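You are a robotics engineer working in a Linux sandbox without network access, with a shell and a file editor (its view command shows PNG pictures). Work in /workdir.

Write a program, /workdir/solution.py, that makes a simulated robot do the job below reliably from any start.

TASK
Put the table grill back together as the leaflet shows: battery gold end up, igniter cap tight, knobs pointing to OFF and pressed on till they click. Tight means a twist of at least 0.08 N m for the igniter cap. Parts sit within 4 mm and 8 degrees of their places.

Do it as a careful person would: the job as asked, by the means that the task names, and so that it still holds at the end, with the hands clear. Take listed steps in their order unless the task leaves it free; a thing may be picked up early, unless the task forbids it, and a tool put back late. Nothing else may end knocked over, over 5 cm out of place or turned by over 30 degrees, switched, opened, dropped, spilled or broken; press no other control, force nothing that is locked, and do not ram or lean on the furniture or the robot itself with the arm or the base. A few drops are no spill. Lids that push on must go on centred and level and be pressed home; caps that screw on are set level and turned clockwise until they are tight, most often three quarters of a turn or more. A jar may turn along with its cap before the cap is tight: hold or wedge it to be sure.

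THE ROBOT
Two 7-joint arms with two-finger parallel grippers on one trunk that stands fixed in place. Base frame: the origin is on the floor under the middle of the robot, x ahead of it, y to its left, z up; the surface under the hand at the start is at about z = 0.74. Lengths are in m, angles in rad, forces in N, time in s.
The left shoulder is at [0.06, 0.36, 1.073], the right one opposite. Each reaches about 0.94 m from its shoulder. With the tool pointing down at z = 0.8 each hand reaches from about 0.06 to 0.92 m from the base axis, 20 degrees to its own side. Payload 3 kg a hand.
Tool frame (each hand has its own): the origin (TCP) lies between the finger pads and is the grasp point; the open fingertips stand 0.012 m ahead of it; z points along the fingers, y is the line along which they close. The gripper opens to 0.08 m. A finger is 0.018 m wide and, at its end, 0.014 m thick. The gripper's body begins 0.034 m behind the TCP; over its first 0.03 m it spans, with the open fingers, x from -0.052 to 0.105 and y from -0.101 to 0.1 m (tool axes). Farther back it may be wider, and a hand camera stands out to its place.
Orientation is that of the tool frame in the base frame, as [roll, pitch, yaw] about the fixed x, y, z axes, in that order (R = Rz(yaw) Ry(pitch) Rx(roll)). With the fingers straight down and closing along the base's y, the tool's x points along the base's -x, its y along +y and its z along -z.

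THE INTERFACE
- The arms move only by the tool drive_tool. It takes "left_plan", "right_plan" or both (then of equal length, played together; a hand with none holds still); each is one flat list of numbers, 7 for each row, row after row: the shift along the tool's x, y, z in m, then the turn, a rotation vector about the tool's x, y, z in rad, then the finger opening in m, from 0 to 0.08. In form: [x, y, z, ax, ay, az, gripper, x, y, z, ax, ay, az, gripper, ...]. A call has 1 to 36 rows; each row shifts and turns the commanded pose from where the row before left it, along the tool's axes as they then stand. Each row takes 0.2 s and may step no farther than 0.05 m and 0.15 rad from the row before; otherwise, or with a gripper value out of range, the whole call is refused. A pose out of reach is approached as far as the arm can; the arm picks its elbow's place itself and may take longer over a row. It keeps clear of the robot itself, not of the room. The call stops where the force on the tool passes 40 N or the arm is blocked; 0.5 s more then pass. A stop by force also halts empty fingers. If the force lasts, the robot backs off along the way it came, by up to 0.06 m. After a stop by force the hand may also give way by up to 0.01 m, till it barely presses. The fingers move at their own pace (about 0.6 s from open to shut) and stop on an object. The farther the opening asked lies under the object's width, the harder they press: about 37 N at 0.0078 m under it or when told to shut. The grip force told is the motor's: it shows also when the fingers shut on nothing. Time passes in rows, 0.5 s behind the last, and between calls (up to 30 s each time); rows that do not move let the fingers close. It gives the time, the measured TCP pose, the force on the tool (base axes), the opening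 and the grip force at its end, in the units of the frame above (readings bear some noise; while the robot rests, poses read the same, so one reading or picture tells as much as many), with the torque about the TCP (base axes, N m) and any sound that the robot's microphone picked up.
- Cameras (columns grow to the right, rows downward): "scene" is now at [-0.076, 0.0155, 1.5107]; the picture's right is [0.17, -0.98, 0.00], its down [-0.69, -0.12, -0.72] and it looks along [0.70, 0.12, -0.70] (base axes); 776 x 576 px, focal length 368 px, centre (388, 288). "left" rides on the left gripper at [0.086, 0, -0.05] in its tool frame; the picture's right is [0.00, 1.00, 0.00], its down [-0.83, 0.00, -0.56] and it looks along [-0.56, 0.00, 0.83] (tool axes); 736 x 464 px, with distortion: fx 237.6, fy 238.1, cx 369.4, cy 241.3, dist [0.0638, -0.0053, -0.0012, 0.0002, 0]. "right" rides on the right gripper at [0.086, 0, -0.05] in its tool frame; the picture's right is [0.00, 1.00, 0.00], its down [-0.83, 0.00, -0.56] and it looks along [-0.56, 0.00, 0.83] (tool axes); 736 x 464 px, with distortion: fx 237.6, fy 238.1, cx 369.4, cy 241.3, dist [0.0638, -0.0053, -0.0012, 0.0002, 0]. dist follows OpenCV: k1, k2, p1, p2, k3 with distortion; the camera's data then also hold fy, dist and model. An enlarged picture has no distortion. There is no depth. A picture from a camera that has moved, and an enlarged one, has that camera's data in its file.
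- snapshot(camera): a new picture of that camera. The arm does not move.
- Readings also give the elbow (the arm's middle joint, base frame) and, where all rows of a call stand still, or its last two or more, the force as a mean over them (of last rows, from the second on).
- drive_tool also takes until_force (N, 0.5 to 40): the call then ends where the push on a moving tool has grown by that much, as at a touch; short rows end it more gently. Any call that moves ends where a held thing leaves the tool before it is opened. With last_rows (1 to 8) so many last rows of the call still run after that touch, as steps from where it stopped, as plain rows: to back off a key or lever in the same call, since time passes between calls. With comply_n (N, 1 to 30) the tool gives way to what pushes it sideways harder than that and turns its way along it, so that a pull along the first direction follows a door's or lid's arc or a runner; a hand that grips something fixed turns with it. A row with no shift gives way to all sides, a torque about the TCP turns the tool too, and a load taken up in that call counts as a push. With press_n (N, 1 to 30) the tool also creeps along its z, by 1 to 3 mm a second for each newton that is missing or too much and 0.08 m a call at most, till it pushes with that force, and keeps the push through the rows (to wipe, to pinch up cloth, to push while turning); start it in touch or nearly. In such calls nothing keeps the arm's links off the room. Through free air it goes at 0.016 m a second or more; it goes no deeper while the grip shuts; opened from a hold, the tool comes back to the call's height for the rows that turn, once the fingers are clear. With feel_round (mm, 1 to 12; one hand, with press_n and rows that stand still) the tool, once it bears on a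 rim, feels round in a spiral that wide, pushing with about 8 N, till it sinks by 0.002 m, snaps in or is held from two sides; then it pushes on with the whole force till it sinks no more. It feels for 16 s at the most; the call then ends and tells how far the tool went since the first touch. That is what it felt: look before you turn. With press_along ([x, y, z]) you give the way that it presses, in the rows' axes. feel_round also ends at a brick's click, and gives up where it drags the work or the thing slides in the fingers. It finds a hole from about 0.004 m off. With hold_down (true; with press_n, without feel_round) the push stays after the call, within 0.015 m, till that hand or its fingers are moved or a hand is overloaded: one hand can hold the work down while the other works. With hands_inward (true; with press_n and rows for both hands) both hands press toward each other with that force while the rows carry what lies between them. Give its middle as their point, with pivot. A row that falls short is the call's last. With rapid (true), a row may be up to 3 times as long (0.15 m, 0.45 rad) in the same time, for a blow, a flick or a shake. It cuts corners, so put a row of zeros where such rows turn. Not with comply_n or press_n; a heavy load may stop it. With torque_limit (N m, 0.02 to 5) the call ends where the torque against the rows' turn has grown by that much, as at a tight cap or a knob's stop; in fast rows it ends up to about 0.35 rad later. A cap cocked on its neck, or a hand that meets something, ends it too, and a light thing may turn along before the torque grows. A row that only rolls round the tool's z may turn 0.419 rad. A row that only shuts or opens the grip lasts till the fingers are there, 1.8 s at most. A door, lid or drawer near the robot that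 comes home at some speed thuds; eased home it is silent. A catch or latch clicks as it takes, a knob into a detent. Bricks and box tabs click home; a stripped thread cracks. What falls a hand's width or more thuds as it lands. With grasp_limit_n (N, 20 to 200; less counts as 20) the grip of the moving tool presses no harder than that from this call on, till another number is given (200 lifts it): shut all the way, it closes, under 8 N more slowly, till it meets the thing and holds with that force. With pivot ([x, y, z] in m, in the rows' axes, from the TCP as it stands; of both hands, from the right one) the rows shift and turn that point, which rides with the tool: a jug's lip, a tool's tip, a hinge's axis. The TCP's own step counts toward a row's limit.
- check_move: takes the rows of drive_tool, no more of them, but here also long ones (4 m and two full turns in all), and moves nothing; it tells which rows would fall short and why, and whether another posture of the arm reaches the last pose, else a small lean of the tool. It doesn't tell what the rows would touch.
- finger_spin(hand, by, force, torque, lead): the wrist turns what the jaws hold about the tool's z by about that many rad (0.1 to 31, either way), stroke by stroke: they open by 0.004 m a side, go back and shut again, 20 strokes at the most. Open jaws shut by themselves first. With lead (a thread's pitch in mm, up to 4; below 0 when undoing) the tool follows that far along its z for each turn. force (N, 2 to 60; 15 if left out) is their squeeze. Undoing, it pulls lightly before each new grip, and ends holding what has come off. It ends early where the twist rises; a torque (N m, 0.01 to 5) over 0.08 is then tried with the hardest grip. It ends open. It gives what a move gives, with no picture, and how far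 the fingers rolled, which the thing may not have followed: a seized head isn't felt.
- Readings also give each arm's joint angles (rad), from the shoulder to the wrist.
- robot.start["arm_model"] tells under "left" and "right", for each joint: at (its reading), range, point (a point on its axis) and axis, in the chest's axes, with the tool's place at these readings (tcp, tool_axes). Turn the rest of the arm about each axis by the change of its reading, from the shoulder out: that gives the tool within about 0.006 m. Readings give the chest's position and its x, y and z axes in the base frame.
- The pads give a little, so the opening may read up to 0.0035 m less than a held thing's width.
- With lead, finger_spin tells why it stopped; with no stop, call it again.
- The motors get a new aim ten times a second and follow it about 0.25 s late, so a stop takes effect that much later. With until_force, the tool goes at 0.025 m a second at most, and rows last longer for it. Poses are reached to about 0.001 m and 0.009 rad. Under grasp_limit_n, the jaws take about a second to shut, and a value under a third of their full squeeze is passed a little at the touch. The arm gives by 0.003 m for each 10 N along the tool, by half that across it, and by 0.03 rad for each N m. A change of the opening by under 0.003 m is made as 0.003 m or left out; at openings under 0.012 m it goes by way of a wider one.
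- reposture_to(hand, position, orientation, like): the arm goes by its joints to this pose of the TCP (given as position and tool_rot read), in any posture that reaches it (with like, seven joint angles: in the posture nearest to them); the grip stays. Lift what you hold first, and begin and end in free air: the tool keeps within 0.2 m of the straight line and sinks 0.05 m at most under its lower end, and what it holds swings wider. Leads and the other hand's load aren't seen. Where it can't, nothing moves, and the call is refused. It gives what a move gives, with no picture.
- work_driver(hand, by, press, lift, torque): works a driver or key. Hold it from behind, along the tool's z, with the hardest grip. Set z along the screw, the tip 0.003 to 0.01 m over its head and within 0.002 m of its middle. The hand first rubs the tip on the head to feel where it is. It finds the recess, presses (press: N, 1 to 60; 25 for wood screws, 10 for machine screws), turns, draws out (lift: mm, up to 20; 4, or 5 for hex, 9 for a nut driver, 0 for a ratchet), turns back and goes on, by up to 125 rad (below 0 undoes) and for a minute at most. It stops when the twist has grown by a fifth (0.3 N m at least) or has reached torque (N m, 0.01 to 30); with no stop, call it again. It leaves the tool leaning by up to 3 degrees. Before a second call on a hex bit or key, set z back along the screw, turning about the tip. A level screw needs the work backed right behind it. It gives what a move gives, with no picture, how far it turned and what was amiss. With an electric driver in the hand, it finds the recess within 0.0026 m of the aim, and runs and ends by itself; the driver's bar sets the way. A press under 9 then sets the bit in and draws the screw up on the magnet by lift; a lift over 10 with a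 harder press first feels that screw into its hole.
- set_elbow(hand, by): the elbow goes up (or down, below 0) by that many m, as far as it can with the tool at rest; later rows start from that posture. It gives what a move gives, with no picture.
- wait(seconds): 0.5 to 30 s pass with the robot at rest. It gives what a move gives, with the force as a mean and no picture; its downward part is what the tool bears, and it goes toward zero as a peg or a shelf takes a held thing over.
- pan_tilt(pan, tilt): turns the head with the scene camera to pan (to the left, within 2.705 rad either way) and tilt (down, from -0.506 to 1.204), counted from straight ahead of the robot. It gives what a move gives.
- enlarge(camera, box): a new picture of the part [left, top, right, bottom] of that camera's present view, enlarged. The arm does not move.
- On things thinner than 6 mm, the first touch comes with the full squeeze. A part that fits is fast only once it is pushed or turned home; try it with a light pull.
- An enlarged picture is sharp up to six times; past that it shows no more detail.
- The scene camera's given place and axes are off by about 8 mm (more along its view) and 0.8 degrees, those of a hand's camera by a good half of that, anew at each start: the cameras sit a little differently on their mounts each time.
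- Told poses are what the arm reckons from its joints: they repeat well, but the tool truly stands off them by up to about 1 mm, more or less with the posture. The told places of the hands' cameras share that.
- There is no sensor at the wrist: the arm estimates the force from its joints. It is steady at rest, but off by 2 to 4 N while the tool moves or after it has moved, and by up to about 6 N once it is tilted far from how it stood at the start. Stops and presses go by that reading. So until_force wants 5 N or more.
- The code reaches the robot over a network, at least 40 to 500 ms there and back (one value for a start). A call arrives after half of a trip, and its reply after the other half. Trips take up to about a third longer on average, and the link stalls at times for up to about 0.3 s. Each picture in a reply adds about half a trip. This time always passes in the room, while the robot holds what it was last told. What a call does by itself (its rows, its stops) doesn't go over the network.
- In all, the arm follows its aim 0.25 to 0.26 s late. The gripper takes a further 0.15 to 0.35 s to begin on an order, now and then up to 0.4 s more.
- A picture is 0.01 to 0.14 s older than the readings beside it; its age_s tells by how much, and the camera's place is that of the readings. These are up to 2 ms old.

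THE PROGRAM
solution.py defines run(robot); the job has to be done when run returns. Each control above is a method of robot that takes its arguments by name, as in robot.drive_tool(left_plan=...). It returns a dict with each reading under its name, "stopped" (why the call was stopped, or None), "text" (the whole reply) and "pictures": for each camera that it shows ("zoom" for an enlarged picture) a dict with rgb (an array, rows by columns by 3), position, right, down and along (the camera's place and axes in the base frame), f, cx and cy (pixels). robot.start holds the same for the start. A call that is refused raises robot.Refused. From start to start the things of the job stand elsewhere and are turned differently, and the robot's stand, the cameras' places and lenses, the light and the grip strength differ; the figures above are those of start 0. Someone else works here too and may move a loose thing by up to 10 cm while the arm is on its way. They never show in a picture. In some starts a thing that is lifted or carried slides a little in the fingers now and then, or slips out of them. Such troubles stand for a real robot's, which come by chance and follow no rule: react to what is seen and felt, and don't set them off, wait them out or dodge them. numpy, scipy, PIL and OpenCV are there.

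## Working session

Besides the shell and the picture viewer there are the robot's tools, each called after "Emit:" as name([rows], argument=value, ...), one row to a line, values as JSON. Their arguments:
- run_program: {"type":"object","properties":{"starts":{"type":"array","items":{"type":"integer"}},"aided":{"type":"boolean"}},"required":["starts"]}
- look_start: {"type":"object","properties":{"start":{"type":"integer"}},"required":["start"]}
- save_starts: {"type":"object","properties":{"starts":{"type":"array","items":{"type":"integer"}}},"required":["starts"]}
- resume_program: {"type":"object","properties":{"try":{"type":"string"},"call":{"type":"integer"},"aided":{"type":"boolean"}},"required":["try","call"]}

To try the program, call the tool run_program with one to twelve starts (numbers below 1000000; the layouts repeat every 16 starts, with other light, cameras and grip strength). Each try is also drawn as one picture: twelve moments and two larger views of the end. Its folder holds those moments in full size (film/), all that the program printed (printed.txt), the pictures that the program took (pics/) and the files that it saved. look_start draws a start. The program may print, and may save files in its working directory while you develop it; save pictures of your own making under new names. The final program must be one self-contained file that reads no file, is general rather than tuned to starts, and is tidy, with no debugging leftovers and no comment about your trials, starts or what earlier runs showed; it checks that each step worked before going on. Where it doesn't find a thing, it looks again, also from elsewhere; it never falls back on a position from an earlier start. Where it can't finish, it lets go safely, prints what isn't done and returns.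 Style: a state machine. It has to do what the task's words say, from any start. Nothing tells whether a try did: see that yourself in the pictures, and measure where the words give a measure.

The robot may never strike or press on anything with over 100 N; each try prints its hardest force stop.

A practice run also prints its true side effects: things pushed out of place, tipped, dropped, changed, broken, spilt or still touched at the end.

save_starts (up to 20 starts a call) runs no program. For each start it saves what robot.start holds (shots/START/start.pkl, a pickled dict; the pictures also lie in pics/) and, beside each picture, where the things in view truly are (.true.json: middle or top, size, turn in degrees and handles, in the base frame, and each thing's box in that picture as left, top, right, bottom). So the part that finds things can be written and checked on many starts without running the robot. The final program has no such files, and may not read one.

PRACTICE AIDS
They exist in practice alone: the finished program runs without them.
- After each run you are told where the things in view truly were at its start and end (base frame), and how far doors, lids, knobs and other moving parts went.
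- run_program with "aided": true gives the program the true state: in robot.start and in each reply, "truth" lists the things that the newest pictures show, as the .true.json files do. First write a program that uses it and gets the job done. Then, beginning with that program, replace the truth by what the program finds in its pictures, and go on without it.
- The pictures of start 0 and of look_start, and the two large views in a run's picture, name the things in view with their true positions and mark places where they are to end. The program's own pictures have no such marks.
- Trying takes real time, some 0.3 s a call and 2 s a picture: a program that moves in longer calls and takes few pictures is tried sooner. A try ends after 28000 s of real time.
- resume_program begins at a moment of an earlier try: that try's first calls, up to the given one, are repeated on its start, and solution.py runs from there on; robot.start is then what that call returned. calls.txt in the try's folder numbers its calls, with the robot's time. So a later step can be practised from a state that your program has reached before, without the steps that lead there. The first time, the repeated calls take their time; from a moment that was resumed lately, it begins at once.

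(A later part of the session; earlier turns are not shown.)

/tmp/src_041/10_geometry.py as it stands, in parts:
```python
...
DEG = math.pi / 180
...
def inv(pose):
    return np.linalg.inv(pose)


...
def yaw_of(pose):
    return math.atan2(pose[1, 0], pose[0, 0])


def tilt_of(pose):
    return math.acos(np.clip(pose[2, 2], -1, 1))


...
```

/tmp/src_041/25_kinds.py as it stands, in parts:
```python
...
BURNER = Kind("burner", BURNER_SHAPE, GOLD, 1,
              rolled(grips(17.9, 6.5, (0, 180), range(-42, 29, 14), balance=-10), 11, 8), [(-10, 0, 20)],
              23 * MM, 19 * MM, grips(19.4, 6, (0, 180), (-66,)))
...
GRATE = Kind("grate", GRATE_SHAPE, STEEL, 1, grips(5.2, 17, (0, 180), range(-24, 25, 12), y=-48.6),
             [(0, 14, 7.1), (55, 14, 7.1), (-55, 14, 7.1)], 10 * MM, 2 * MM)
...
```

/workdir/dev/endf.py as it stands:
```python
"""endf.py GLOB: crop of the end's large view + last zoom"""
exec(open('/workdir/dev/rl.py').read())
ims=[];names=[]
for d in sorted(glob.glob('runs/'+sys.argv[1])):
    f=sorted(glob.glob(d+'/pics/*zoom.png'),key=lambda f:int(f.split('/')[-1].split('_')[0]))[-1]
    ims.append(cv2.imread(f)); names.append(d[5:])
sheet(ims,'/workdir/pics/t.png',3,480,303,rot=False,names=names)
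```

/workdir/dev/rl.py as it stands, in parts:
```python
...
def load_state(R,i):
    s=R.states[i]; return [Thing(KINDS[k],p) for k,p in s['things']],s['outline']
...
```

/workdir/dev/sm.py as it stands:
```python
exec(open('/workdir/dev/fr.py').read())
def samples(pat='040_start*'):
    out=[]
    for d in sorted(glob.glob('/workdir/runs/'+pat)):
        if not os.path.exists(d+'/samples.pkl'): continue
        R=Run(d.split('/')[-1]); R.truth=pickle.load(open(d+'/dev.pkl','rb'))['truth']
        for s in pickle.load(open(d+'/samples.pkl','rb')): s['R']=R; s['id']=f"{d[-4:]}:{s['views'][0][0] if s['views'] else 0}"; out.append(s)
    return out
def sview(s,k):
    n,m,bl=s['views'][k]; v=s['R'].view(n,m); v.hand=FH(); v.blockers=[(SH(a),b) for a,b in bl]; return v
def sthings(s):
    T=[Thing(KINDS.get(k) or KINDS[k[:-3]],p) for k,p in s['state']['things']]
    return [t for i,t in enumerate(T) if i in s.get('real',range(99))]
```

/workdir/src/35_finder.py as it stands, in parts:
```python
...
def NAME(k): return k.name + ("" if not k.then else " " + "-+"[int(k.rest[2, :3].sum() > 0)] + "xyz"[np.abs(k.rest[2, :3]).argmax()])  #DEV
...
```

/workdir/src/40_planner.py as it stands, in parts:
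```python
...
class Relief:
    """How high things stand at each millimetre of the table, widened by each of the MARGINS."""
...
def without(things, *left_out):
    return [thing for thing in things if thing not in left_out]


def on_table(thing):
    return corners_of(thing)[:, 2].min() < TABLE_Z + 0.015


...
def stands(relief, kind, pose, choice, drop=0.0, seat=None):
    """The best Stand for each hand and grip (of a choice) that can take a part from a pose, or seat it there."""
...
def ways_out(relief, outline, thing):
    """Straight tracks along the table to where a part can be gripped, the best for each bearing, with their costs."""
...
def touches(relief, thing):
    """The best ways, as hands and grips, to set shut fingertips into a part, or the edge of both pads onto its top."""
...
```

```bash
cd /workdir && cp /tmp/solution_041.py solution.py; cat dev/fr.py dev/rl.py dev/lg.py dev/seq.py dev/t_stray.py; for s in 5141 5144 5145; do echo == $s; grep -E "MOVE|TROUBLE|RUMMAGE|CHAOS" runs/043_start$s/log.txt | cut -c1-220 | head -30; done
```

```text
"""views of a final run, with mounts and things from a dev run of the same start"""
exec(open('/workdir/dev/rl.py').read())
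class FH:
    def correct(s,v,e): v.pose=shifted(v.pose,*e)
def fview(d,n,st,opening=30):
    f=sorted(glob.glob(f'/workdir/runs/{d}/pics/*zoom.png'),key=lambda f:int(f.split('/')[-1].split('_')[0]))[n-1]
    v=load(f)
    if v.told[2,3]>1.4: return load(f,st['mounts']['scene'])
    h=HAND; v=load(f,st['mounts'][h]); v.hand=FH()
    B=np.eye(4); B[:3,:3]=Rotation.from_matrix(np.array([[0,1,0],[-.829,0,-.559],[-.559,0,.829]]).T).as_matrix(); B[:3,3]=HAND_EYE
    v.blockers=[(hand_shape(opening),v.told@inv(B))]; return v
def drawn(v,things):
    im=np.ascontiguousarray(v.rgb[...,::-1])
    for t in things:
        for p in v.project(apply(t.pose,Trace(v,t.kind.shape,t.pose).points)): cv2.circle(im,tuple(np.int32(p+.5)),0,(0,255,255) if t.kind.then else (0,255,0),-1)
    return im
exec(open('/workdir/dev/lib.py').read())
KINDS={NAME(k):k for k in ALL}
def SH(n): return KINDS[n].shape if n in KINDS else hand_shape(n)
class Run:
    def __init__(s,name):
        s.d=glob.glob(f'/workdir/runs/{name}')[0]; s.name=s.d.split('/')[-1]; x=pickle.load(open(s.d+'/dev.pkl','rb')); s.fits=x['fits']; s.states=x['states']; s.pics=sorted(glob.glob(s.d+'/pics/*zoom.png'),key=lambda f:int(f.split('/')[-1].split('_')[0]))
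    def view(s,n,mount=np.eye(4)): return load(s.pics[n-1],mount)
    def case(s,i):
        f=s.fits[i]; vs=[]
        for n,m,bl in f.get('views') or [(f['pic'],f['mount'],[])]:
            vs.append(s.view(n,m)); vs[-1].blockers=[(SH(a),b) for a,b in bl]
        return vs,SH(f['shape']),f,[(SH(a),b) for a,b in f['blockers']]
    def refit(s,i,**k):
        v,sh,f,bl=s.case(i); f={**f,**k}; return fit(v,sh,f['guess'],f['spans'],f['slack'],bl,f['pivot'])
    def draw(s,i,pose=None,crop=True):
        v,sh,f,bl=s.case(i); return overlay(v[-1],sh,f['pose'] if pose is None else pose,bl,crop=crop,gain=1.2)
def load_state(R,i):
    s=R.states[i]; return [Thing(KINDS[k],p) for k,p in s['things']],s['outline']
def gs(g):
    h, r, l = Rotation.from_matrix(g.pose[:3, :3] @ FINGERS_DOWN).as_euler("ZXY", degrees=True); return f"h{h:.0f} l{-l:.0f} x{g.pose[0,3]*1e3:.0f} o{g.opening*1e3:.0f} c{g.cost:.1f}"
def show(m):
    if not m: return str(m)
    def d(st):
        T = st.pose @ m.grip.pose; h, r, l = Rotation.from_matrix(T[:3, :3] @ FINGERS_DOWN).as_euler("ZXY", degrees=True); return f"({T[0,3]:.3f},{T[1,3]:.3f} h{h:.0f} c{st.cost:.1f})"
    return f"{NAME(m.thing.kind)} {m.hand[0]} {gs(m.grip)} {d(m.pick)}->{d(m.place)} {'SEAT' if m.place.seat else 'RAKE' if m.place.raked else 'TURN' if m.place.turned else 'RELAY'}"
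"""lg.py RUN [from_call to_call]: short digest, or the full log between two calls"""
import sys,re,glob
for d in sorted(glob.glob(f'/workdir/runs/{sys.argv[1]}')):
    L=[re.sub(r' *(\| )?\w+ joints allow a turn about the tool.s z of: \[.*?\]','',l.rstrip()).replace("{'until_force': 8}",'uf').replace('. ','.0 ') for l in open(d+'/log.txt')]
    L=[re.sub(r' +',' ',l).replace('[ ','[').replace('-0.0','0').replace('0.0','0') for l in L]
    if len(sys.argv)>2:
        a,b=map(int,sys.argv[2:4]); c=0; o=''
        for l in L:
            m=re.match(r' c(\d+) ',l) or re.search(r'after call (\d+)',l)
            if m: c=int(m[1])
            if a<=c<=b: o+=(l if l.startswith(' err') else '\n'+l[:330])
        print(o)
    else:
        print('==',d); o=''; st=''; n=0
        for l in L:
            m=re.match(r'([A-Z_]+) after call (\d+)',l)
            if m: st=m[1]; c=m[2]; n=0
            elif l.startswith(' MOVE'): o+=f'\n{c} '+re.sub(r'\(.*\)','',l[6:]).replace('briquette','briq')
            elif l.startswith(' fit') and not st.startswith('CALIB'):
                n+=1; m=re.search(r's=(\S+) mm \[(.*?)\] deg \[(.*?)\]',l); v=[float(x) for x in (m[2]+' '+m[3]).split()]
                if st=='APPROACH' and n>1: continue
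                o+=f' |{st[:2]} {m[1][1:] if m[1][0]=="0" else m[1]}'+''.join(f' {k}{x:g}' for k,x in zip('xyzRPY',v) if abs(x)>=(3 if st=='APPROACH' else 1))
            elif l.startswith((' TROUBLE',' CHAOS p')) or ('heard' in l and 'snap' not in l) or ('stopped' in l and 'twist' not in l) or 'Error' in l: o+='\n   !'+l[:200]
        print(o)
"""seq.py RUN a b [cols w]: pictures a..b (their running numbers) of a run"""
exec(open('/workdir/dev/rl.py').read())
P=sorted(glob.glob('runs/'+sys.argv[1]+'/pics/*zoom.png'),key=lambda f:int(f.split('/')[-1].split('_')[0]))
E=[l.split()[0] for l in open(glob.glob('runs/'+sys.argv[1])[0]+'/calls.txt') if 'enlarge' in l]
idx=[int(x) for x in sys.argv[2].split(',')] if ',' in sys.argv[2] else range(int(sys.argv[2]),min(int(sys.argv[3]),len(P))+1)
c=int(sys.argv[4]) if len(sys.argv)>4 else 4; w=int(sys.argv[5]) if len(sys.argv)>5 else 1560//c
print(len(P),len(E))
sheet([cv2.imread(P[i-1]) for i in idx],'/workdir/pics/t.png',c,w,int(w*.63),rot=False,names=[f'{i} c{E[i-1]}' for i in idx])
exec(open('/workdir/dev/sm.py').read())
for f in sorted(glob.glob('/tmp/stray_*.pkl')):
    L,st=pickle.load(open(f,'rb')); T=[Thing(KINDS[k],p) for k,p in L]; t=T[-1]; b=Bench(); b.grill=T[0]; b.things=T; b.outline=st['outline']
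    for s in b.seats:
        for x in T[:-1]:
            if x.kind is s.kind and b.is_home(x,s): s.thing=x
    home=[s for s in b.seats if s.kind is t.kind and not s.thing and b.is_home(t,s)]; t0=time.time()
    goals={s:b.goal(s) for s in b.seats if not s.thing and s.kind is t.kind}
    m=next_move(T,[t],b.outline,goals)
    print(f[11:-4],NAME(t.kind),f"tilt{tilt_of(t.pose)/DEG:.0f}",'HOME' if home else '','stray' if t in b.strays() else '',show(m or None),f"{time.time()-t0:.0f}s",flush=True)
== 5141
  MOVE grease cup r w36 l10 r0 x-21 (0.815,-0.269 h5 c0.0)->(0.730,0.091 h-2 c1.0) up0  cpu 1
  CHAOS planned {2, 10, 15}
  TROUBLE the grease cup cannot be put in as it is held now
  MOVE grease cup r w36 l10 r0 x-11 (0.804,-0.326 h60 c0.4)->(0.740,0.091 h-2 c1.3) up0  cpu 0
  MOVE burner l w18 l-0 r-8 x-14 (0.672,0.409 h11 c0.0)->(0.735,0.036 h-2 c1.0) up7  cpu 3
  MOVE burner l w18 l-0 r8 x-14 (0.725,0.485 h-10 c0.0)->(0.739,0.147 h-2 c1.0) up7  cpu 1
  CHAOS dropped burner 10 14
  TROUBLE the burner has not arrived
  TROUBLE there is no way to move the burner
  TROUBLE there is no way to move the burner
  TROUBLE there is no way to move the burner
  TROUBLE there is no way to move the burner
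  TROUBLE there is no way to move the burner
  TROUBLE there is no way to move the burner
== 5144
  MOVE grease cup r w36 l-20 r0 x-8 (0.848,-0.207 h175 c2.6)->(0.773,0.083 h-178 c1.8) up0  cpu 1
  CHAOS planned {1, 18, 14}
  MOVE burner l w18 l-0 r-8 x-14 (0.661,0.514 h-9 c0.0)->(0.752,0.026 h2 c1.0) up7  cpu 3
  CHAOS dropped burner 16 18
  TROUBLE the burner has not arrived
  RUMMAGE ['colour [0.692, 0.018, 0.78] [0.4 1.  1. ]', 'rummage burner +y w=0.71 s0.59 b0.05 p0.00 v2.9 l0.25 [0.768, 0.023, 0.796] tilt 3'] cpu 128
  MOVE burner l w18 l5 r-8 x-14 (0.624,0.441 h-2 c0.0)->(0.752,0.027 h2 c1.1) up8  cpu 2
  TROUBLE no burner is in sight
  RUMMAGE ['colour [0.692, 0.003, 0.806] [0. 1. 0.]', 'rummage burner +x w=0.48 s0.38 b0.09 p0.00 v2.7 l0.21 [0.71, 0.009, 0.857] tilt 12'] cpu 48
  TROUBLE no burner is in sight
  RUMMAGE ['colour [0.692, 0.003, 0.806] [0. 1. 0.]', 'rummage burner +y w=0.55 s0.38 b0.02 p0.00 v2.4 l0.38 [0.705, -0.039, 0.842] tilt 15'] cpu 53
  TROUBLE no burner is in sight
  RUMMAGE ['colour [0.692, 0.003, 0.806] [0. 1. 0.]', 'rummage burner +x w=0.38 s0.37 b0.11 p0.00 v2.5 l0.02 [0.702, 0.026, 0.854] tilt 9'] cpu 53
  TROUBLE no burner is in sight
  RUMMAGE ['colour [0.692, 0.003, 0.806] [0. 1. 0.]', 'rummage burner +x w=0.54 s0.44 b0.00 p0.00 v2.2 l0.22 [0.705, 0.026, 0.89] tilt 6'] cpu 56
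  TROUBLE no burner is in sight
  RUMMAGE ['colour [0.692, 0.003, 0.806] [0. 1. 0.]', 'rummage burner +x w=0.56 s0.46 b0.00 p0.00 v2.2 l0.22 [0.707, 0.026, 0.89] tilt 8'] cpu 51
  TROUBLE no burner is in sight
  RUMMAGE ['colour [0.695, 0.003, 0.806] [0. 1. 0.]', 'rummage burner w=0.36 s0.34 b0.01 p0.01 v2.4 l0.11 [0.71, -0.036, 0.836] tilt 8'] cpu 50
== 5145
  MOVE grease cup r w36 l15 r0 x-11 (0.834,-0.147 h-3 c0.1)->(0.637,-0.221 h-30 c0.0) up0 RELAY cpu 1
  CHAOS planned {18, 4, 14}
  MOVE grease cup l w36 l10 r0 x-21 (0.629,-0.215 h-30 c0.9)->(0.722,0.202 h3 c0.5) up0  cpu 1
  MOVE burner l w18 l-0 r-8 x0 (0.618,0.560 h5 c0.4)->(0.746,0.148 h3 c1.0) up7  cpu 3
  MOVE burner l w18 l-0 r8 x-14 (0.599,0.504 h11 c0.1)->(0.725,0.258 h3 c1.0) up7  cpu 1
  MOVE tray l w50 l-10 r0 x1 (0.707,0.649 h-16 c0.0)->(0.740,0.259 h3 c1.5) up6  cpu 1
  MOVE tray l w50 l5 r0 x-0 (0.794,0.526 h6 c0.1)->(0.746,0.146 h3 c1.5) up6  cpu 1
  CHAOS dropped tray 9 15
  TROUBLE the tray has not arrived
  MOVE grate l w5 l5 r0 x24 (0.857,0.373 h7 c1.0)->(0.762,0.500 h-30 c0.0) up0 RELAY cpu 1
  MOVE tray l w0 l12 r13 x-22 (0.875,0.346 h-88 c1.5)->(0.875,0.382 h-88 c5.4) up0 RELAY cpu 3
  TROUBLE the tray is no longer where it was
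  MOVE tray l w50 l20 r0 x-47 (0.834,0.226 h-79 c2.1)->(0.699,0.144 h3 c2.7) up2  cpu 1
  TROUBLE the tray is no longer where it was
  MOVE tray l w50 l-10 r0 x1 (0.781,0.385 h-72 c0.0)->(0.745,0.146 h-177 c1.6) up6  cpu 0
  TROUBLE the tray is no longer where it was
  TROUBLE there is no way to move the tray
  TROUBLE there is no way to move the tray
  MOVE tray l w50 l-15 r0 x16 (0.832,0.439 h-100 c0.1)->(0.730,0.145 h-177 c1.5) up5  cpu 1
  TROUBLE the tray is no longer where it was
  TROUBLE there is no way to move the tray
  TROUBLE there is no way to move the tray
  TROUBLE there is no way to move the tray
  MOVE tray l w50 l20 r0 x-47 (0.835,0.227 h-76 c2.0)->(0.699,0.144 h3 c2.7) up2  cpu 1
  TROUBLE the tray is no longer where it was
  TROUBLE there is no way to move the tray
```

```bash
cd /workdir && for s in 5141 5144 5145 5143; do echo == $s; awk '/CHAOS dropped/{f=1} f' runs/043_start$s/log.txt | grep -E "^[A-Z_]+ after|missing|grill s=|RUMM|CHAOS" | cut -c1-260 | head -16; done
```

```text
== 5141
  CHAOS dropped burner 10 14
RECOVER after call 115
SEARCH after call 116
  missing [] [('burner -z', 0.23, 1.24, 0.85, [0.752, 0.228, 0.74, 0], '-z:1.24/0.85 er:0.95/0.75 +y:0.93/0.71')] cpu 4
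SEARCH after call 119
  missing [] [] cpu 0
SURVEY after call 119
   fit54 pic38 grill s=0.85 mm [-0.2  0.1 -0.1] deg [ 0.  0. -0.]
  missing [] [('tray', 0.7, 1.42, 0.99, [0.794, 0.564, 0.74, 0])] cpu 10
SEARCH after call 126
  missing [] [] cpu 0
CHOOSE after call 126
RECOVER after call 126
SEARCH after call 127
  missing [] [('burner -z', 0.4, 1.11, 0.7, [0.753, 0.228, 0.74, 0], '-z:1.11/0.70 er:0.88/0.65 -z:0.88/0.68')] cpu 37
SEARCH after call 130
== 5144
  CHAOS dropped burner 16 18
RECOVER after call 67
SEARCH after call 68
  missing ['burner'] [] cpu 1
SEARCH after call 71
  missing ['burner'] [] cpu 0
SURVEY after call 71
   fit35 pic23 grill s=0.86 mm [ 0.  -0.1 -0. ] deg [0. 0. 0.]
  missing ['burner'] [('grate', 0.16, 1.13, 0.85, [0.851, 0.329, 0.74, 0]), ('tray', 0.89, 1.47, 0.86, [0.865, 0.566, 0.74, 0])] cpu 10
LOOK_ROUND after call 78
   fit37 pic29 grill s=0.80 mm [-0.8  0.6  0.7] deg [0.  0.  0.5]
   fit38 pic30 grill s=0.76 mm [ 0.  -0.1 -0.2] deg [0. 0. 0.]
   fit39 pic31 grill s=0.79 mm [ 0.  -0.2  0.2] deg [ 0.  0. -0.]
  RUMMAGE ['colour [0.692, 0.018, 0.78] [0.4 1.  1. ]', 'rummage burner +y w=0.71 s0.59 b0.05 p0.00 v2.9 l0.25 [0.768, 0.023, 0.796] tilt 3'] cpu 128
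SEARCH after call 87
  missing ['burner'] [] cpu 1
== 5145
  CHAOS dropped tray 9 15
RECOVER after call 145
SEARCH after call 146
  missing ['tray'] [] cpu 0
SEARCH after call 149
  missing ['tray'] [] cpu 0
SURVEY after call 149
   fit65 pic41 grill s=0.78 mm [-0.  0.  0.] deg [ 0.   0.  -0.2]
  missing [] [('briquette', 0.76, 1.21, 0.73, [0.621, 0.027, 0.74, 0]), ('briquette', 0.68, 1.34, 0.86, [0.853, 0.025, 0.74, 0]), ('grate', 0.28, 1.32, 0.9, [0.637, 0.413, 0.74, 0])] cpu 12
SEARCH after call 157
  missing [] [] cpu 0
CHOOSE after call 157
APPROACH after call 157
GRASP after call 160
CARRY after call 164
LAY_DOWN after call 167
== 5143
  CHAOS dropped grease cup 9 15
RECOVER after call 48
SEARCH after call 49
  missing [] [('grease cup', 0.96, 1.25, 0.9, [0.738, -0.057, 0.75, 28], 'up:1.25/0.90 up:1.18/0.85 +x:1.10/0.89')] cpu 17
SEARCH after call 52
  missing [] [] cpu 0
SURVEY after call 52
   fit28 pic19 grill s=0.90 mm [-0.  0. -0.] deg [ 0.  0. -0.]
  missing [] [('tray', 0.86, 1.48, 0.85, [0.913, 0.517, 0.74, 0])] cpu 12
SEARCH after call 59
  missing [] [] cpu 0
CHOOSE after call 59
APPROACH after call 59
GRASP after call 62
CARRY after call 66
LAY_DOWN after call 69
```

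```bash
cd /workdir && python3 dev/seq.py 043_start5144 23,29,30,31 0 4 480; cp pics/t.png /tmp/a.png; python3 dev/seq.py 043_start5145 40,41,45,46 0 4 480; cp pics/t.png /tmp/b.png;  python3 dev/seq.py 043_start5141 37,38,42,44 0 4 480; python3 -c "
import cv2,numpy as np
cv2.imwrite('pics/t.png',np.vstack([cv2.imread(f) for f in ('/tmp/a.png','/tmp/b.png','pics/t.png')]))"
```

```text
228 228
137 137
80 80
```

View /workdir/pics/t.png

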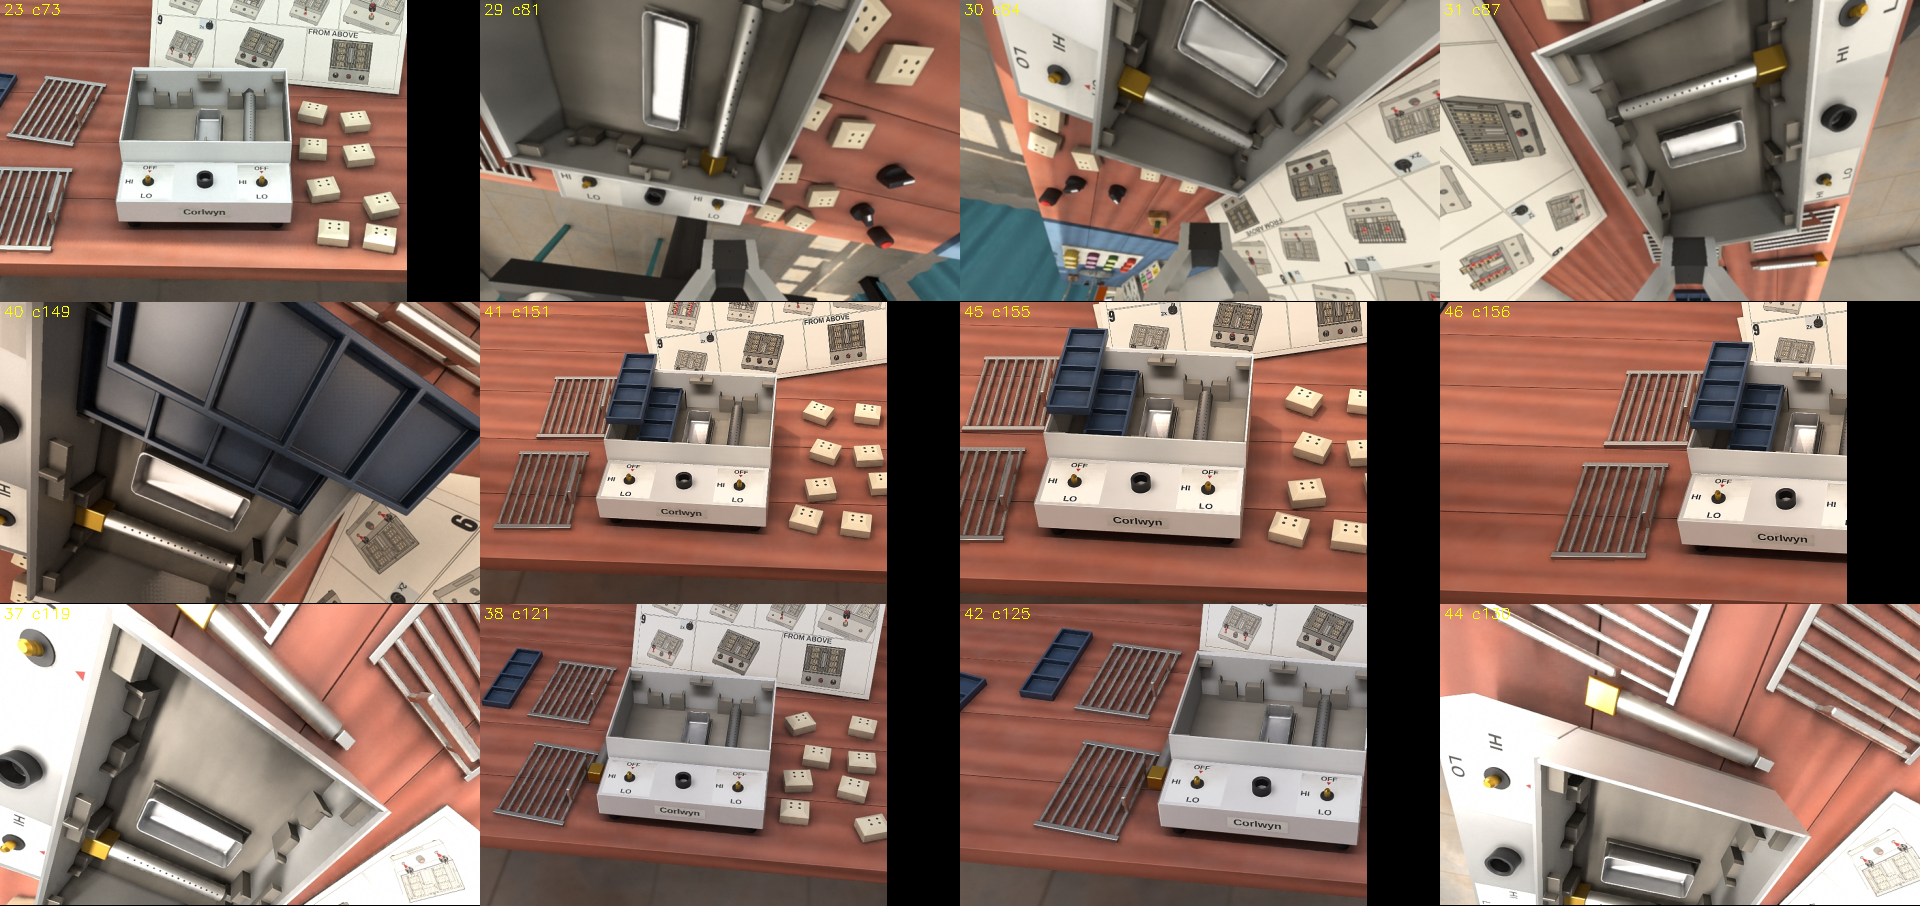

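```bash
cd /workdir && cat > /tmp/q.py <<'EOF'
exec(open('/workdir/dev/sm.py').read())
for r in ('043_start5141','043_start5147'):
    R=Run(r); T,o=load_state(R,-3); t=[x for x in T if x.kind.part is BURNER and on_table(x)][0]; g=T[0].pose
    print(r,NAME(t.kind),(inv(g)@t.pose)[:3,3].round(4),round(yaw_of(inv(g)@t.pose)/DEG),tilt_of(t.pose))
    rel=Relief(without(T,t)); print('picks',len(stands(rel,t.kind,t.pose,t.kind.grips)),len(stands(rel,t.kind,t.pose,t.kind.makeshifts)))
    w=ways_out(rel,o,t); print('ways',[(round(c,1),(tr[-1]-tr[0])[:2,3].round(3)) for c,tr in w]); tc=touches(rel,t); print('touches',len(tc))
    rel0=Relief(T[:2]); w0=ways_out(rel0,o,t); print('ways bare',len(w0),'touches bare',len(touches(rel0,t)),'picks bare',len(stands(rel0,t.kind,t.pose,t.kind.grips)),len(stands(rel0,t.kind,t.pose,t.kind.makeshifts)))
    for x in T:
        if x.kind is GRATE: print('grate',np.linalg.norm((x.pose-t.pose)[:3,3]).round(3),(inv(g)@x.pose)[:3,3].round(3),len(stands(Relief(without(T,x)),GRATE,x.pose,GRATE.grips)),len(stands(Relief(without(T,x,t)),GRATE,x.pose,GRATE.grips)))
EOF
python3 /tmp/q.py
```

```text
043_start5141 burner -z [ 0.034  0.138 -0.001] -4 0.0
picks 0 0
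ways []
touches 10
ways bare 10 touches bare 10 picks bare 0 0
grate 0.114 [-0.053  0.211 -0.001] 0 0
grate 0.16 [ 0.165  0.229 -0.001] 0 0
043_start5147 burner [-0.008  0.133 -0.   ] -3 0.0
picks 0 0
ways []
touches 13
ways bare 10 touches bare 16 picks bare 0 0
grate 0.168 [ 0.146  0.201 -0.   ] 0 0
grate 0.104 [-0.075  0.212 -0.   ] 0 0
```

```bash
cd /workdir && awk '/CHAOS dropped knob/{f=1} f' runs/043_start5143/log.txt | grep -E "CHOOSE|MOVE|TROUBLE|RUMM|CHAOS|HOME|knob|heard" | grep -v "missing \['knob'\] \[\]" | sed 's/| [a-z]* joints allow.*\]//' | cut -c1-230 | head -70
```

```text
  CHAOS dropped knob 12 13
  TROUBLE the knob has not arrived
  RUMMAGE ['colour [0.693, 0.07, 0.847] [0.4 0.8 0.1]', 'rummage knob -y w=0.80 s0.66 b0.13 p0.00 v2.3 l0.28 [0.694, 0.072, 0.844] tilt 1'] cpu 71
   fit336 pic217 knob s=0.88 mm [ 0.5 -0.5 -0.1] deg [0.  0.  0.1]
   fit338 pic219 knob s=0.98 mm [ 0.2 -0.  -0.5] deg [0. 0. 0.]
  missing ['knob'] [('knob -y', 0.52, 0.84, 0.57, [0.838, 0.192, 0.74, 0], '-y:0.84/0.57 +y:0.81/0.54 -y:0.75/0.62')] cpu 51
   fit339 pic225 knob s=0.92 mm [ 0.3 -0.3 -0.7] deg [0. 0. 0.]
CHOOSE after call 899
  MOVE knob r w11 l-0 r0 x0 (0.668,-0.294 h133 c0.1)->(0.629,-0.001 h-176 c0.1) up0  cpu 0
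   fit341 pic231 knob s=0.96 mm [-0.8  0.5 -0.4] deg [0.  0.  0.3]
   fit342 pic232 knob s=0.94 mm [-0.7 -0.   0.5] deg [-0.1  0.1  0.3]
  c916 t2118 r 10 {'press_n': 18} z=113.9 w=11.5 F [-3.9 -2.3 17.3] e1.25 j3=0.6  right joints allow a turn about the tool's z of: [5.236, -1.396] | heard: snap
   fit345 pic234 knob s=0.51 mm [-0.1  0.6  0.1] deg [-0.3 -0.   0.2]
   fit346 pic234 knob s=0.52 mm [-0.1  0.6  0.1] deg [-0.6 -0.1  0.3]
   fit347 pic234 knob s=0.52 mm [-0.1  0.6  0.1] deg [-0.6 -0.1  0.3]
  HOME ['aside 0.7 proud 0.2 turned 0.4'] drift [0.7 0.6 1.1]
   fit349 pic234+235 knob s=0.53 mm [0.1 0.7 0.6] deg [-0.1 -0.3  0.3]
   fit350 pic234+235 knob s=0.53 mm [0.  0.7 0.6] deg [-0.2 -0.5  0.2]
   fit351 pic234+235 knob s=0.53 mm [0.  0.7 0.6] deg [-0.2 -0.5  0.2]
  HOME ['aside 1.1 proud 0.7 turned 0.3'] drift [ 0.3 -0.1  0.4]
   fit353 pic234+235+236 knob s=0.46 mm [-0.2  1.   0.9] deg [-0.  -0.3  0.2]
   fit354 pic234+235+236 knob s=0.46 mm [-0.2  1.   0.9] deg [ 0.  -0.5  0.2]
   fit355 pic234+235+236 knob s=0.46 mm [-0.2  1.   0.9] deg [ 0.  -0.5  0.2]
  TROUBLE the knob is not where it was let go
  HOME ['aside 1.0 proud 1.0 turned 0.3'] drift [ 0.5 -0.5 -0.9]
  missing ['knob', 'knob'] [] cpu 0
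  missing ['knob', 'knob'] [] cpu 0
  missing ['knob', 'knob'] [] cpu 3
  RUMMAGE ['colour [0.628, 0.016, 0.812] [0.7 0.7 0. ]', 'rummage knob w=1.09 s0.80 b0.00 p0.00 v3.0 l0.58 [0.63, 0.0, 0.843] tilt 1'] cpu 62
   fit361 pic247 knob s=0.92 mm [-0.5  0.5 -0.7] deg [-0.8  0.5 -0.4]
   fit362 pic248 knob s=0.92 mm [-0.4 -0.5 -0.3] deg [-0.5 -0.2  0.6]
   fit363 pic249 knob s=0.90 mm [ 1.  -0.3  0.1] deg [1.2 0.3 0.4]
  missing ['knob'] [('knob +y', 0.55, 0.86, 0.52, [0.827, 0.191, 0.74, 0], '+y:0.86/0.52 -y:0.80/0.49 -x:0.72/0.43'), ('knob +y', 0.33, 0.82, 0.49, [0.829, 0.19, 0.74, 0], '+y:0.82/0.49 -y:0.78/0.47 ob:0.77/0.79')] cpu 56
CHOOSE after call 1026
  MOVE knob r w11 l-5 r0 x0 (0.630,0.000 h5 c0.1)->(0.629,-0.001 h4 c0.1) up0  cpu 0
   fit367 pic270 knob s=0.91 mm [ 0.2  0.5 -0.1] deg [-0.   0.1  0.2]
   fit368 pic271 knob s=0.97 mm [-0.5 -0.2 -0.6] deg [ 0.2  0.4 -0.1]
   fit371 pic273 knob s=0.55 mm [0.3 0.2 0. ] deg [ 0.  -0.   0.4]
   fit372 pic273 knob s=0.55 mm [0.3 0.2 0. ] deg [ 0.1 -0.   0.4]
   fit373 pic273 knob s=0.91 mm [ 4.  -2.5 27.1] deg [ 0.1  0.2 -0.4]
  HOME ['aside 4.3 proud 27.2 turned 0.6'] drift [-0.4  0.4  0.8]
   fit375 pic273+274 knob s=0.50 mm [-0.5  0.4  1.2] deg [-0.  -0.1  0.4]
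   fit376 pic273+274 knob s=0.50 mm [-0.6  0.4  1.7] deg [-0.1  0.2  0.2]
   fit377 pic273+274 knob s=0.52 mm [ 3.8 -2.  16.5] deg [ 0.1 -5.  -1.9]
  HOME ['aside 0.3 proud 1.3 turned 0.6'] drift [ 0.2 -2.2  0.3]
   fit379 pic273+274+275 knob s=0.48 mm [-0.1  0.2  1. ] deg [-0.1 -0.1  0.4]
   fit380 pic273+274+275 knob s=0.48 mm [-0.1  0.2  1. ] deg [-0.2 -0.2  0.4]
   fit381 pic273+274+275 knob s=0.56 mm [ 3.7 -3.6 22.7] deg [-0.4  1.9 -0.6]
  TROUBLE the knob is not where it was let go
  HOME ['aside 5.1 proud 23.3 turned 2.1'] drift [0.2 0.8 0.4]
  missing ['knob', 'knob'] [] cpu 0
  missing ['knob', 'knob'] [] cpu 0
  missing ['knob', 'knob'] [] cpu 3
  RUMMAGE ['colour [0.628, 0.012, 0.812] [0.6 0.7 0. ]', 'rummage knob w=1.12 s0.83 b0.00 p0.00 v3.0 l0.57 [0.632, -0.004, 0.843] tilt 1'] cpu 54
   fit387 pic286 knob s=0.87 mm [-0.6  0.5 -0.3] deg [-0.7  0.1 -0.5]
   fit388 pic287 knob s=0.91 mm [-0.1 -0.6 -0.3] deg [ 0.5 -0.4 -0.4]
   fit389 pic288 knob s=0.91 mm [1.  0.4 0.1] deg [0.3 0.1 1. ]
CHOOSE after call 1153
  MOVE knob r w11 l5 r0 x-0 (0.632,-0.004 h4 c0.1)->(0.628,-0.001 h4 c0.1) up0  cpu 0
   fit393 pic309 knob s=0.91 mm [ 0.4 -0.2  0. ] deg [-0.4  0.  -0.7]
   fit394 pic310 knob s=0.93 mm [-0.4 -0.1  0.4] deg [-0.   0.4  0.2]
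   fit397 pic312 knob s=0.59 mm [0.4 0.3 0.1] deg [-0.1 -0.1  0.6]
   fit398 pic312 knob s=0.59 mm [0.4 0.3 0.1] deg [-0.1 -0.2  0.6]
   fit399 pic312 knob s=0.59 mm [0.4 0.3 0.1] deg [-0.1 -0.2  0.6]
  HOME ['aside 0.5 proud 0.1 turned 0.5'] drift [-0.4  0.2  0.8]
   fit401 pic312+313 knob s=0.51 mm [0.  0.5 0.2] deg [-0.  -0.2  0.5]
   fit402 pic312+313 knob s=0.51 mm [0.  0.5 0.2] deg [-0.  -0.4  0.5]
   fit403 pic312+313 knob s=0.51 mm [0.  0.5 0.2] deg [-0.  -0.4  0.5]
  HOME ['aside 0.4 proud 0.3 turned 0.7'] drift [0.  0.5 0.2]
   fit405 pic312+313+314 knob s=0.47 mm [0.2 0.4 0.1] deg [ 0.1 -0.2  0.7]
```

```bash
cd /workdir && python3 dev/lg.py 043_start5143 908 920 | cut -c1-200; python3 dev/seq.py 043_start5143 233,234,235,236 0 4 480
```

```text
 c908 t2091 r 13 z=130.9 w=11.5 F [0.1 -1.2 2.0 ] e1.26 j3=0.6 err [0.3 0.2 0.9] [-1.0 -5.0 -5.]
 fit342 pic232 knob s=0.94 mm [-0.7 0 0.5] deg [-0.1 0.1 0.3]
AIM after call 910
 fit343 pic233 grill s=0.78 mm [-0.8 -0.5 -0.3] deg [0 0 0.]
PRESS_KNOB_ON after call 912
 c913 t2096 r 6 uf z=115.4 w=11.5 F [1.7 -0.2 1.3] e1.26 j3=0.6 stopped in row 6 (right hand): the force on the tool changed by as much as was asked; the commanded pose now lies on the row's line, as 
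 c914 t2099 r 10 {'press_n': 8} z=115.2 w=11.5 F [1.7 -0.4 7.3] e1.26 j3=0.6
 c915 t2116 r 10 {'press_n': 12, 'feel_round': 3} z=115.0 w=11.5 F [-0.8 -2.0 8.3] e1.26 j3=0.6 | the right tool went since the first touch: [0005, 0027, 0]
 c916 t2118 r 10 {'press_n': 18} z=113.9 w=11.5 F [-3.9 -2.3 17.3] e1.25 j3=0.6 | heard: snap
 c917 t2120 r 1 z=113.9 w=17.4 F [1.6 -0.9 -0.1] e1.26 j3=0.6
 c918 t2122 r 5 z=170.5 w=17.4 F [1.3 -0.9 -1.0 ] e1.28 j3=0.7 err [-0.4 -1.0 -8.4] [-1.0 9.0 -1.]
CHECK_SEAT after call 918
 fit344 pic234 grill s=0.78 mm [0.1 -0.1 -0.4] deg [0 0 0.1]
 fit345 pic234 knob s=0.51 mm [-0.1 0.6 0.1] deg [-0.3 0 0.2]
 fit346 pic234 knob s=0.52 mm [-0.1 0.6 0.1] deg [-0.6 -0.1 0.3]
 fit347 pic234 knob s=0.52 mm [-0.1 0.6 0.1] deg [-0.6 -0.1 0.3]
 HOME ['aside 0.7 proud 0.2 turned 0.4'] drift [0.7 0.6 1.1]
CHANGE_VIEW after call 920
361 361
```

View /workdir/pics/t.png

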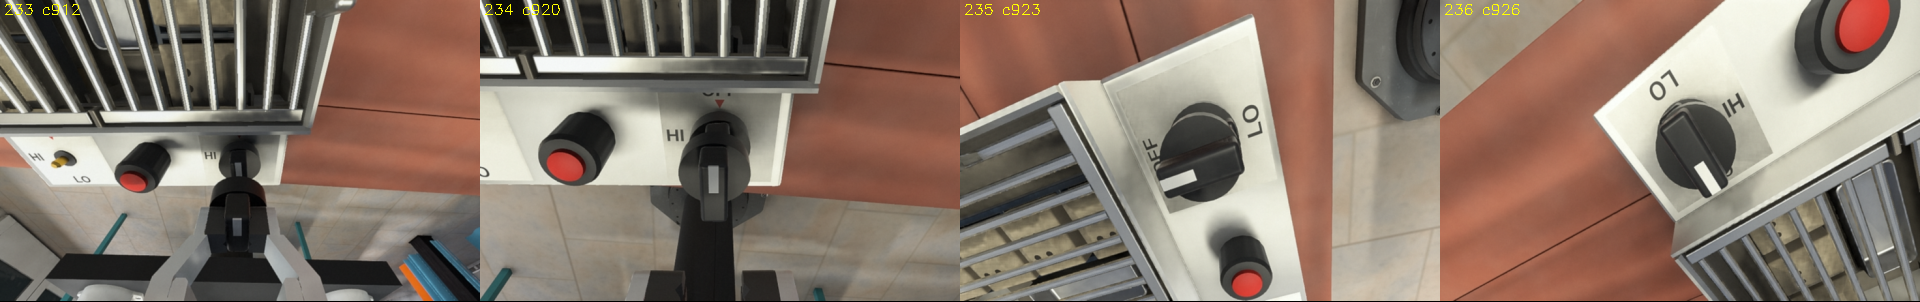

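```bash
cd /workdir && awk '/CHAOS dropped battery/{f=1} f' runs/043_start5142/log.txt | grep -E "CHOOSE|MOVE|TROUBLE|RUMM|CHAOS|HOME|battery|cap|heard|press_n|SET_CAP" | sed 's/| [a-z]* joints allow.*\]//; s/[a-z]* joints allow.*\]//' | cut -c1-200 | head -70; python3 dev/endf.py '043_start514[026]'
```

```text
  CHAOS dropped battery 16 16
  TROUBLE the battery has not arrived
   fit244 pic138 battery s=0.71 mm [ 2.1 -1.  -0. ] deg [ 0.  0. -0.]
   fit245 pic138 battery s=0.61 mm [-0.1  0.1  0. ] deg [-0. -0. -0.]
   fit246 pic138 battery s=0.61 mm [-0.1  0.1  0. ] deg [-0. -0. -0.]
  HOME ['aside 2.2 proud 0.0 turned 0.0'] drift [-0.5 -0.7 -0.3]
CHOOSE after call 537
  HOME [] drift [-0.5 -0.7 -0.3]
CHOOSE after call 537
CHOOSE after call 545
  MOVE igniter cap r w31 l-0 r0 x0 (0.750,-0.430 h45 c0.0)->(0.701,-0.010 h30 c0.4) up0  cpu 0
   fit249 pic145 igniter cap s=0.93 mm [-0.7  0.1  0.1] deg [0. 0. 0.]
   fit250 pic145 battery holder s=0.99 mm [-0.1  0.   0.1] deg [ 0.   0.  -0.1]
   fit252 pic146 igniter cap s=0.96 mm [ 0.8 -0.7  4. ] deg [ 0.  -0.3  0. ]
SET_CAP_ON after call 557
  c560 t1394 r 10 {'press_n': 6} z=114.6 w=29.8 F [ 2.4 -0.3  5.7] e1.22 j3=0.3  
   fit254 pic148 igniter cap s=0.95 mm [0.3 0.5 0.1] deg [ 0.1 -0.3  0. ]
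SET_CAP_ON after call 565
  c568 t1407 r 10 {'press_n': 6} z=115.0 w=29.8 F [1.9 0.6 5.5] e1.22 j3=0.3  
   fit256 pic150 igniter cap s=0.97 mm [0.1 0.  0.2] deg [ 0.1 -0.2  0. ]
SET_CAP_ON after call 573
  c576 t1420 r 10 {'press_n': 6} z=114.9 w=29.8 F [ 0.3 -0.1  5.8] e1.22 j3=0.3  
  TROUBLE the cap does not go onto its neck
   fit258 pic152 igniter cap s=0.96 mm [ 0.1 -0.1 -0.1] deg [-0.1 -0.  -0. ]
   fit259 pic153 igniter cap s=0.95 mm [ 0.3 -0.3  0.3] deg [ 0.  0. -0.]
CHOOSE after call 587
CHOOSE after call 594
  MOVE igniter cap r w31 l-0 r0 x0 (0.772,-0.212 h75 c0.0)->(0.701,-0.010 h30 c0.4) up0  cpu 0
   fit262 pic160 igniter cap s=0.90 mm [-0.3 -0.   0.1] deg [ 0.  0. -0.]
   fit263 pic161 igniter cap s=0.97 mm [ 0.4 -0.2  1.1] deg [ 0.1 -0.4  0. ]
SET_CAP_ON after call 606
  c609 t1486 r 10 {'press_n': 6} z=111.4 w=29.8 F [1.8 0.3 6.5] e1.22 j3=0.3  
   fit265 pic163 igniter cap s=0.96 mm [-0.3 -0.1  0.1] deg [0.1 0.2 0. ]
SET_CAP_ON after call 614
  c617 t1499 r 10 {'press_n': 6} z=111.8 w=29.8 F [ 1.7 -0.2  6. ] e1.22 j3=0.2  
   fit267 pic165 igniter cap s=0.94 mm [-0.1 -0.4 -0. ] deg [0. 0. 0.]
SET_CAP_ON after call 622
  c625 t1513 r 10 {'press_n': 6} z=111.0 w=29.8 F [2.5 1.5 5.6] e1.22 j3=0.2  
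  TROUBLE the cap does not go onto its neck
   fit269 pic167 igniter cap s=0.97 mm [0.3 0.3 0.8] deg [-0.2 -0.1  0. ]
   fit270 pic168 igniter cap s=0.94 mm [ 0.3 -0.   0.3] deg [ 0.  0. -0.]
CHOOSE after call 636
CHOOSE after call 643
  MOVE igniter cap r w31 l-0 r0 x0 (0.772,-0.212 h75 c0.0)->(0.701,-0.010 h30 c0.4) up0  cpu 0
   fit273 pic175 igniter cap s=0.89 mm [-0.5  0.   0.1] deg [ 0.  0. -0.]
   fit274 pic176 igniter cap s=0.94 mm [1.2 0.2 0.3] deg [-0.2  0.3  0. ]
SET_CAP_ON after call 655
  c658 t1578 r 10 {'press_n': 6} z=108.4 w=30.1 F [1.9 0.4 5.3] e1.22 j3=0.2  
   fit276 pic178 igniter cap s=0.94 mm [ 0.2 -0.1 -0.5] deg [ 0.4 -6.5  0. ]
SET_CAP_ON after call 663
  c666 t1592 r 10 {'press_n': 6} z=97.8 w=30.1 F [-1.9 -1.2  6.6] e1.19 j3=0.2  
   fit278 pic180 igniter cap s=0.91 mm [ 0.1 -0.2  0.2] deg [ 0.1 -5.   0. ]
SET_CAP_ON after call 671
  c674 t1606 r 10 {'press_n': 6} z=91.0 w=30.1 F [-2.8 -2.7  6.7] e1.17 j3=0.2  
   fit281 pic182 igniter cap s=0.89 mm [ 0.2  0.2 -0.2] deg [ 0.  -0.2 -0. ]
  HOME ['aside 0.3 proud 0.2 turned 0.2'] drift [-0.3 -0.   0.2]
CHOOSE after call 705
  HOME [] drift [-0.3 -0.   0.2]
CHOOSE after call 705
  MOVE knob r w11 l5 r0 x-0 (0.643,-0.340 h21 c0.0)->(0.701,0.066 h-0 c0.1) up0  cpu 0
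  c720 t1801 r 10 {'press_n': 8} z=89.3 w=11.2 F [-1.6  0.5  7.6] e1.19 j3=0.1  
  c721 t1804 r 10 {'press_n': 18} z=89.1 w=11.2 F [-6.3 -2.7 18. ] e1.19 j3=0.1  
  c722 t1807 r 10 {'press_n': 30} z=88.1 w=11.2 F [-11.5  -6.2  30. ] e1.18 j3=0.1   | heard: snap
  HOME ['aside 0.4 proud 0.1 turned 0.2'] drift [-0.1 -0.   0.4]
CHOOSE after call 726
  MOVE knob r w11 l-0 r0 x0 (0.775,-0.348 h96 c0.0)->(0.701,-0.086 h180 c0.1) up0  cpu 0
  c741 t1846 r 10 {'press_n': 8} z=88.4 w=11.2 F [-2.7  0.2  6.7] e1.22 j3=0.6  
  c742 t1849 r 10 {'press_n': 18} z=88.3 w=11.2 F [-7.5 -2.5 18.3] e1.22 j3=0.6  
  c743 t1852 r 10 {'press_n': 30} z=87.5 w=11.2 F [-11.1  -4.6  27.4] e1.22 j3=0.6   | heard: snap
  HOME ['aside 0.4 proud 0.3 turned 0.1'] drift [ 0.  -0.7 -0.4]
```

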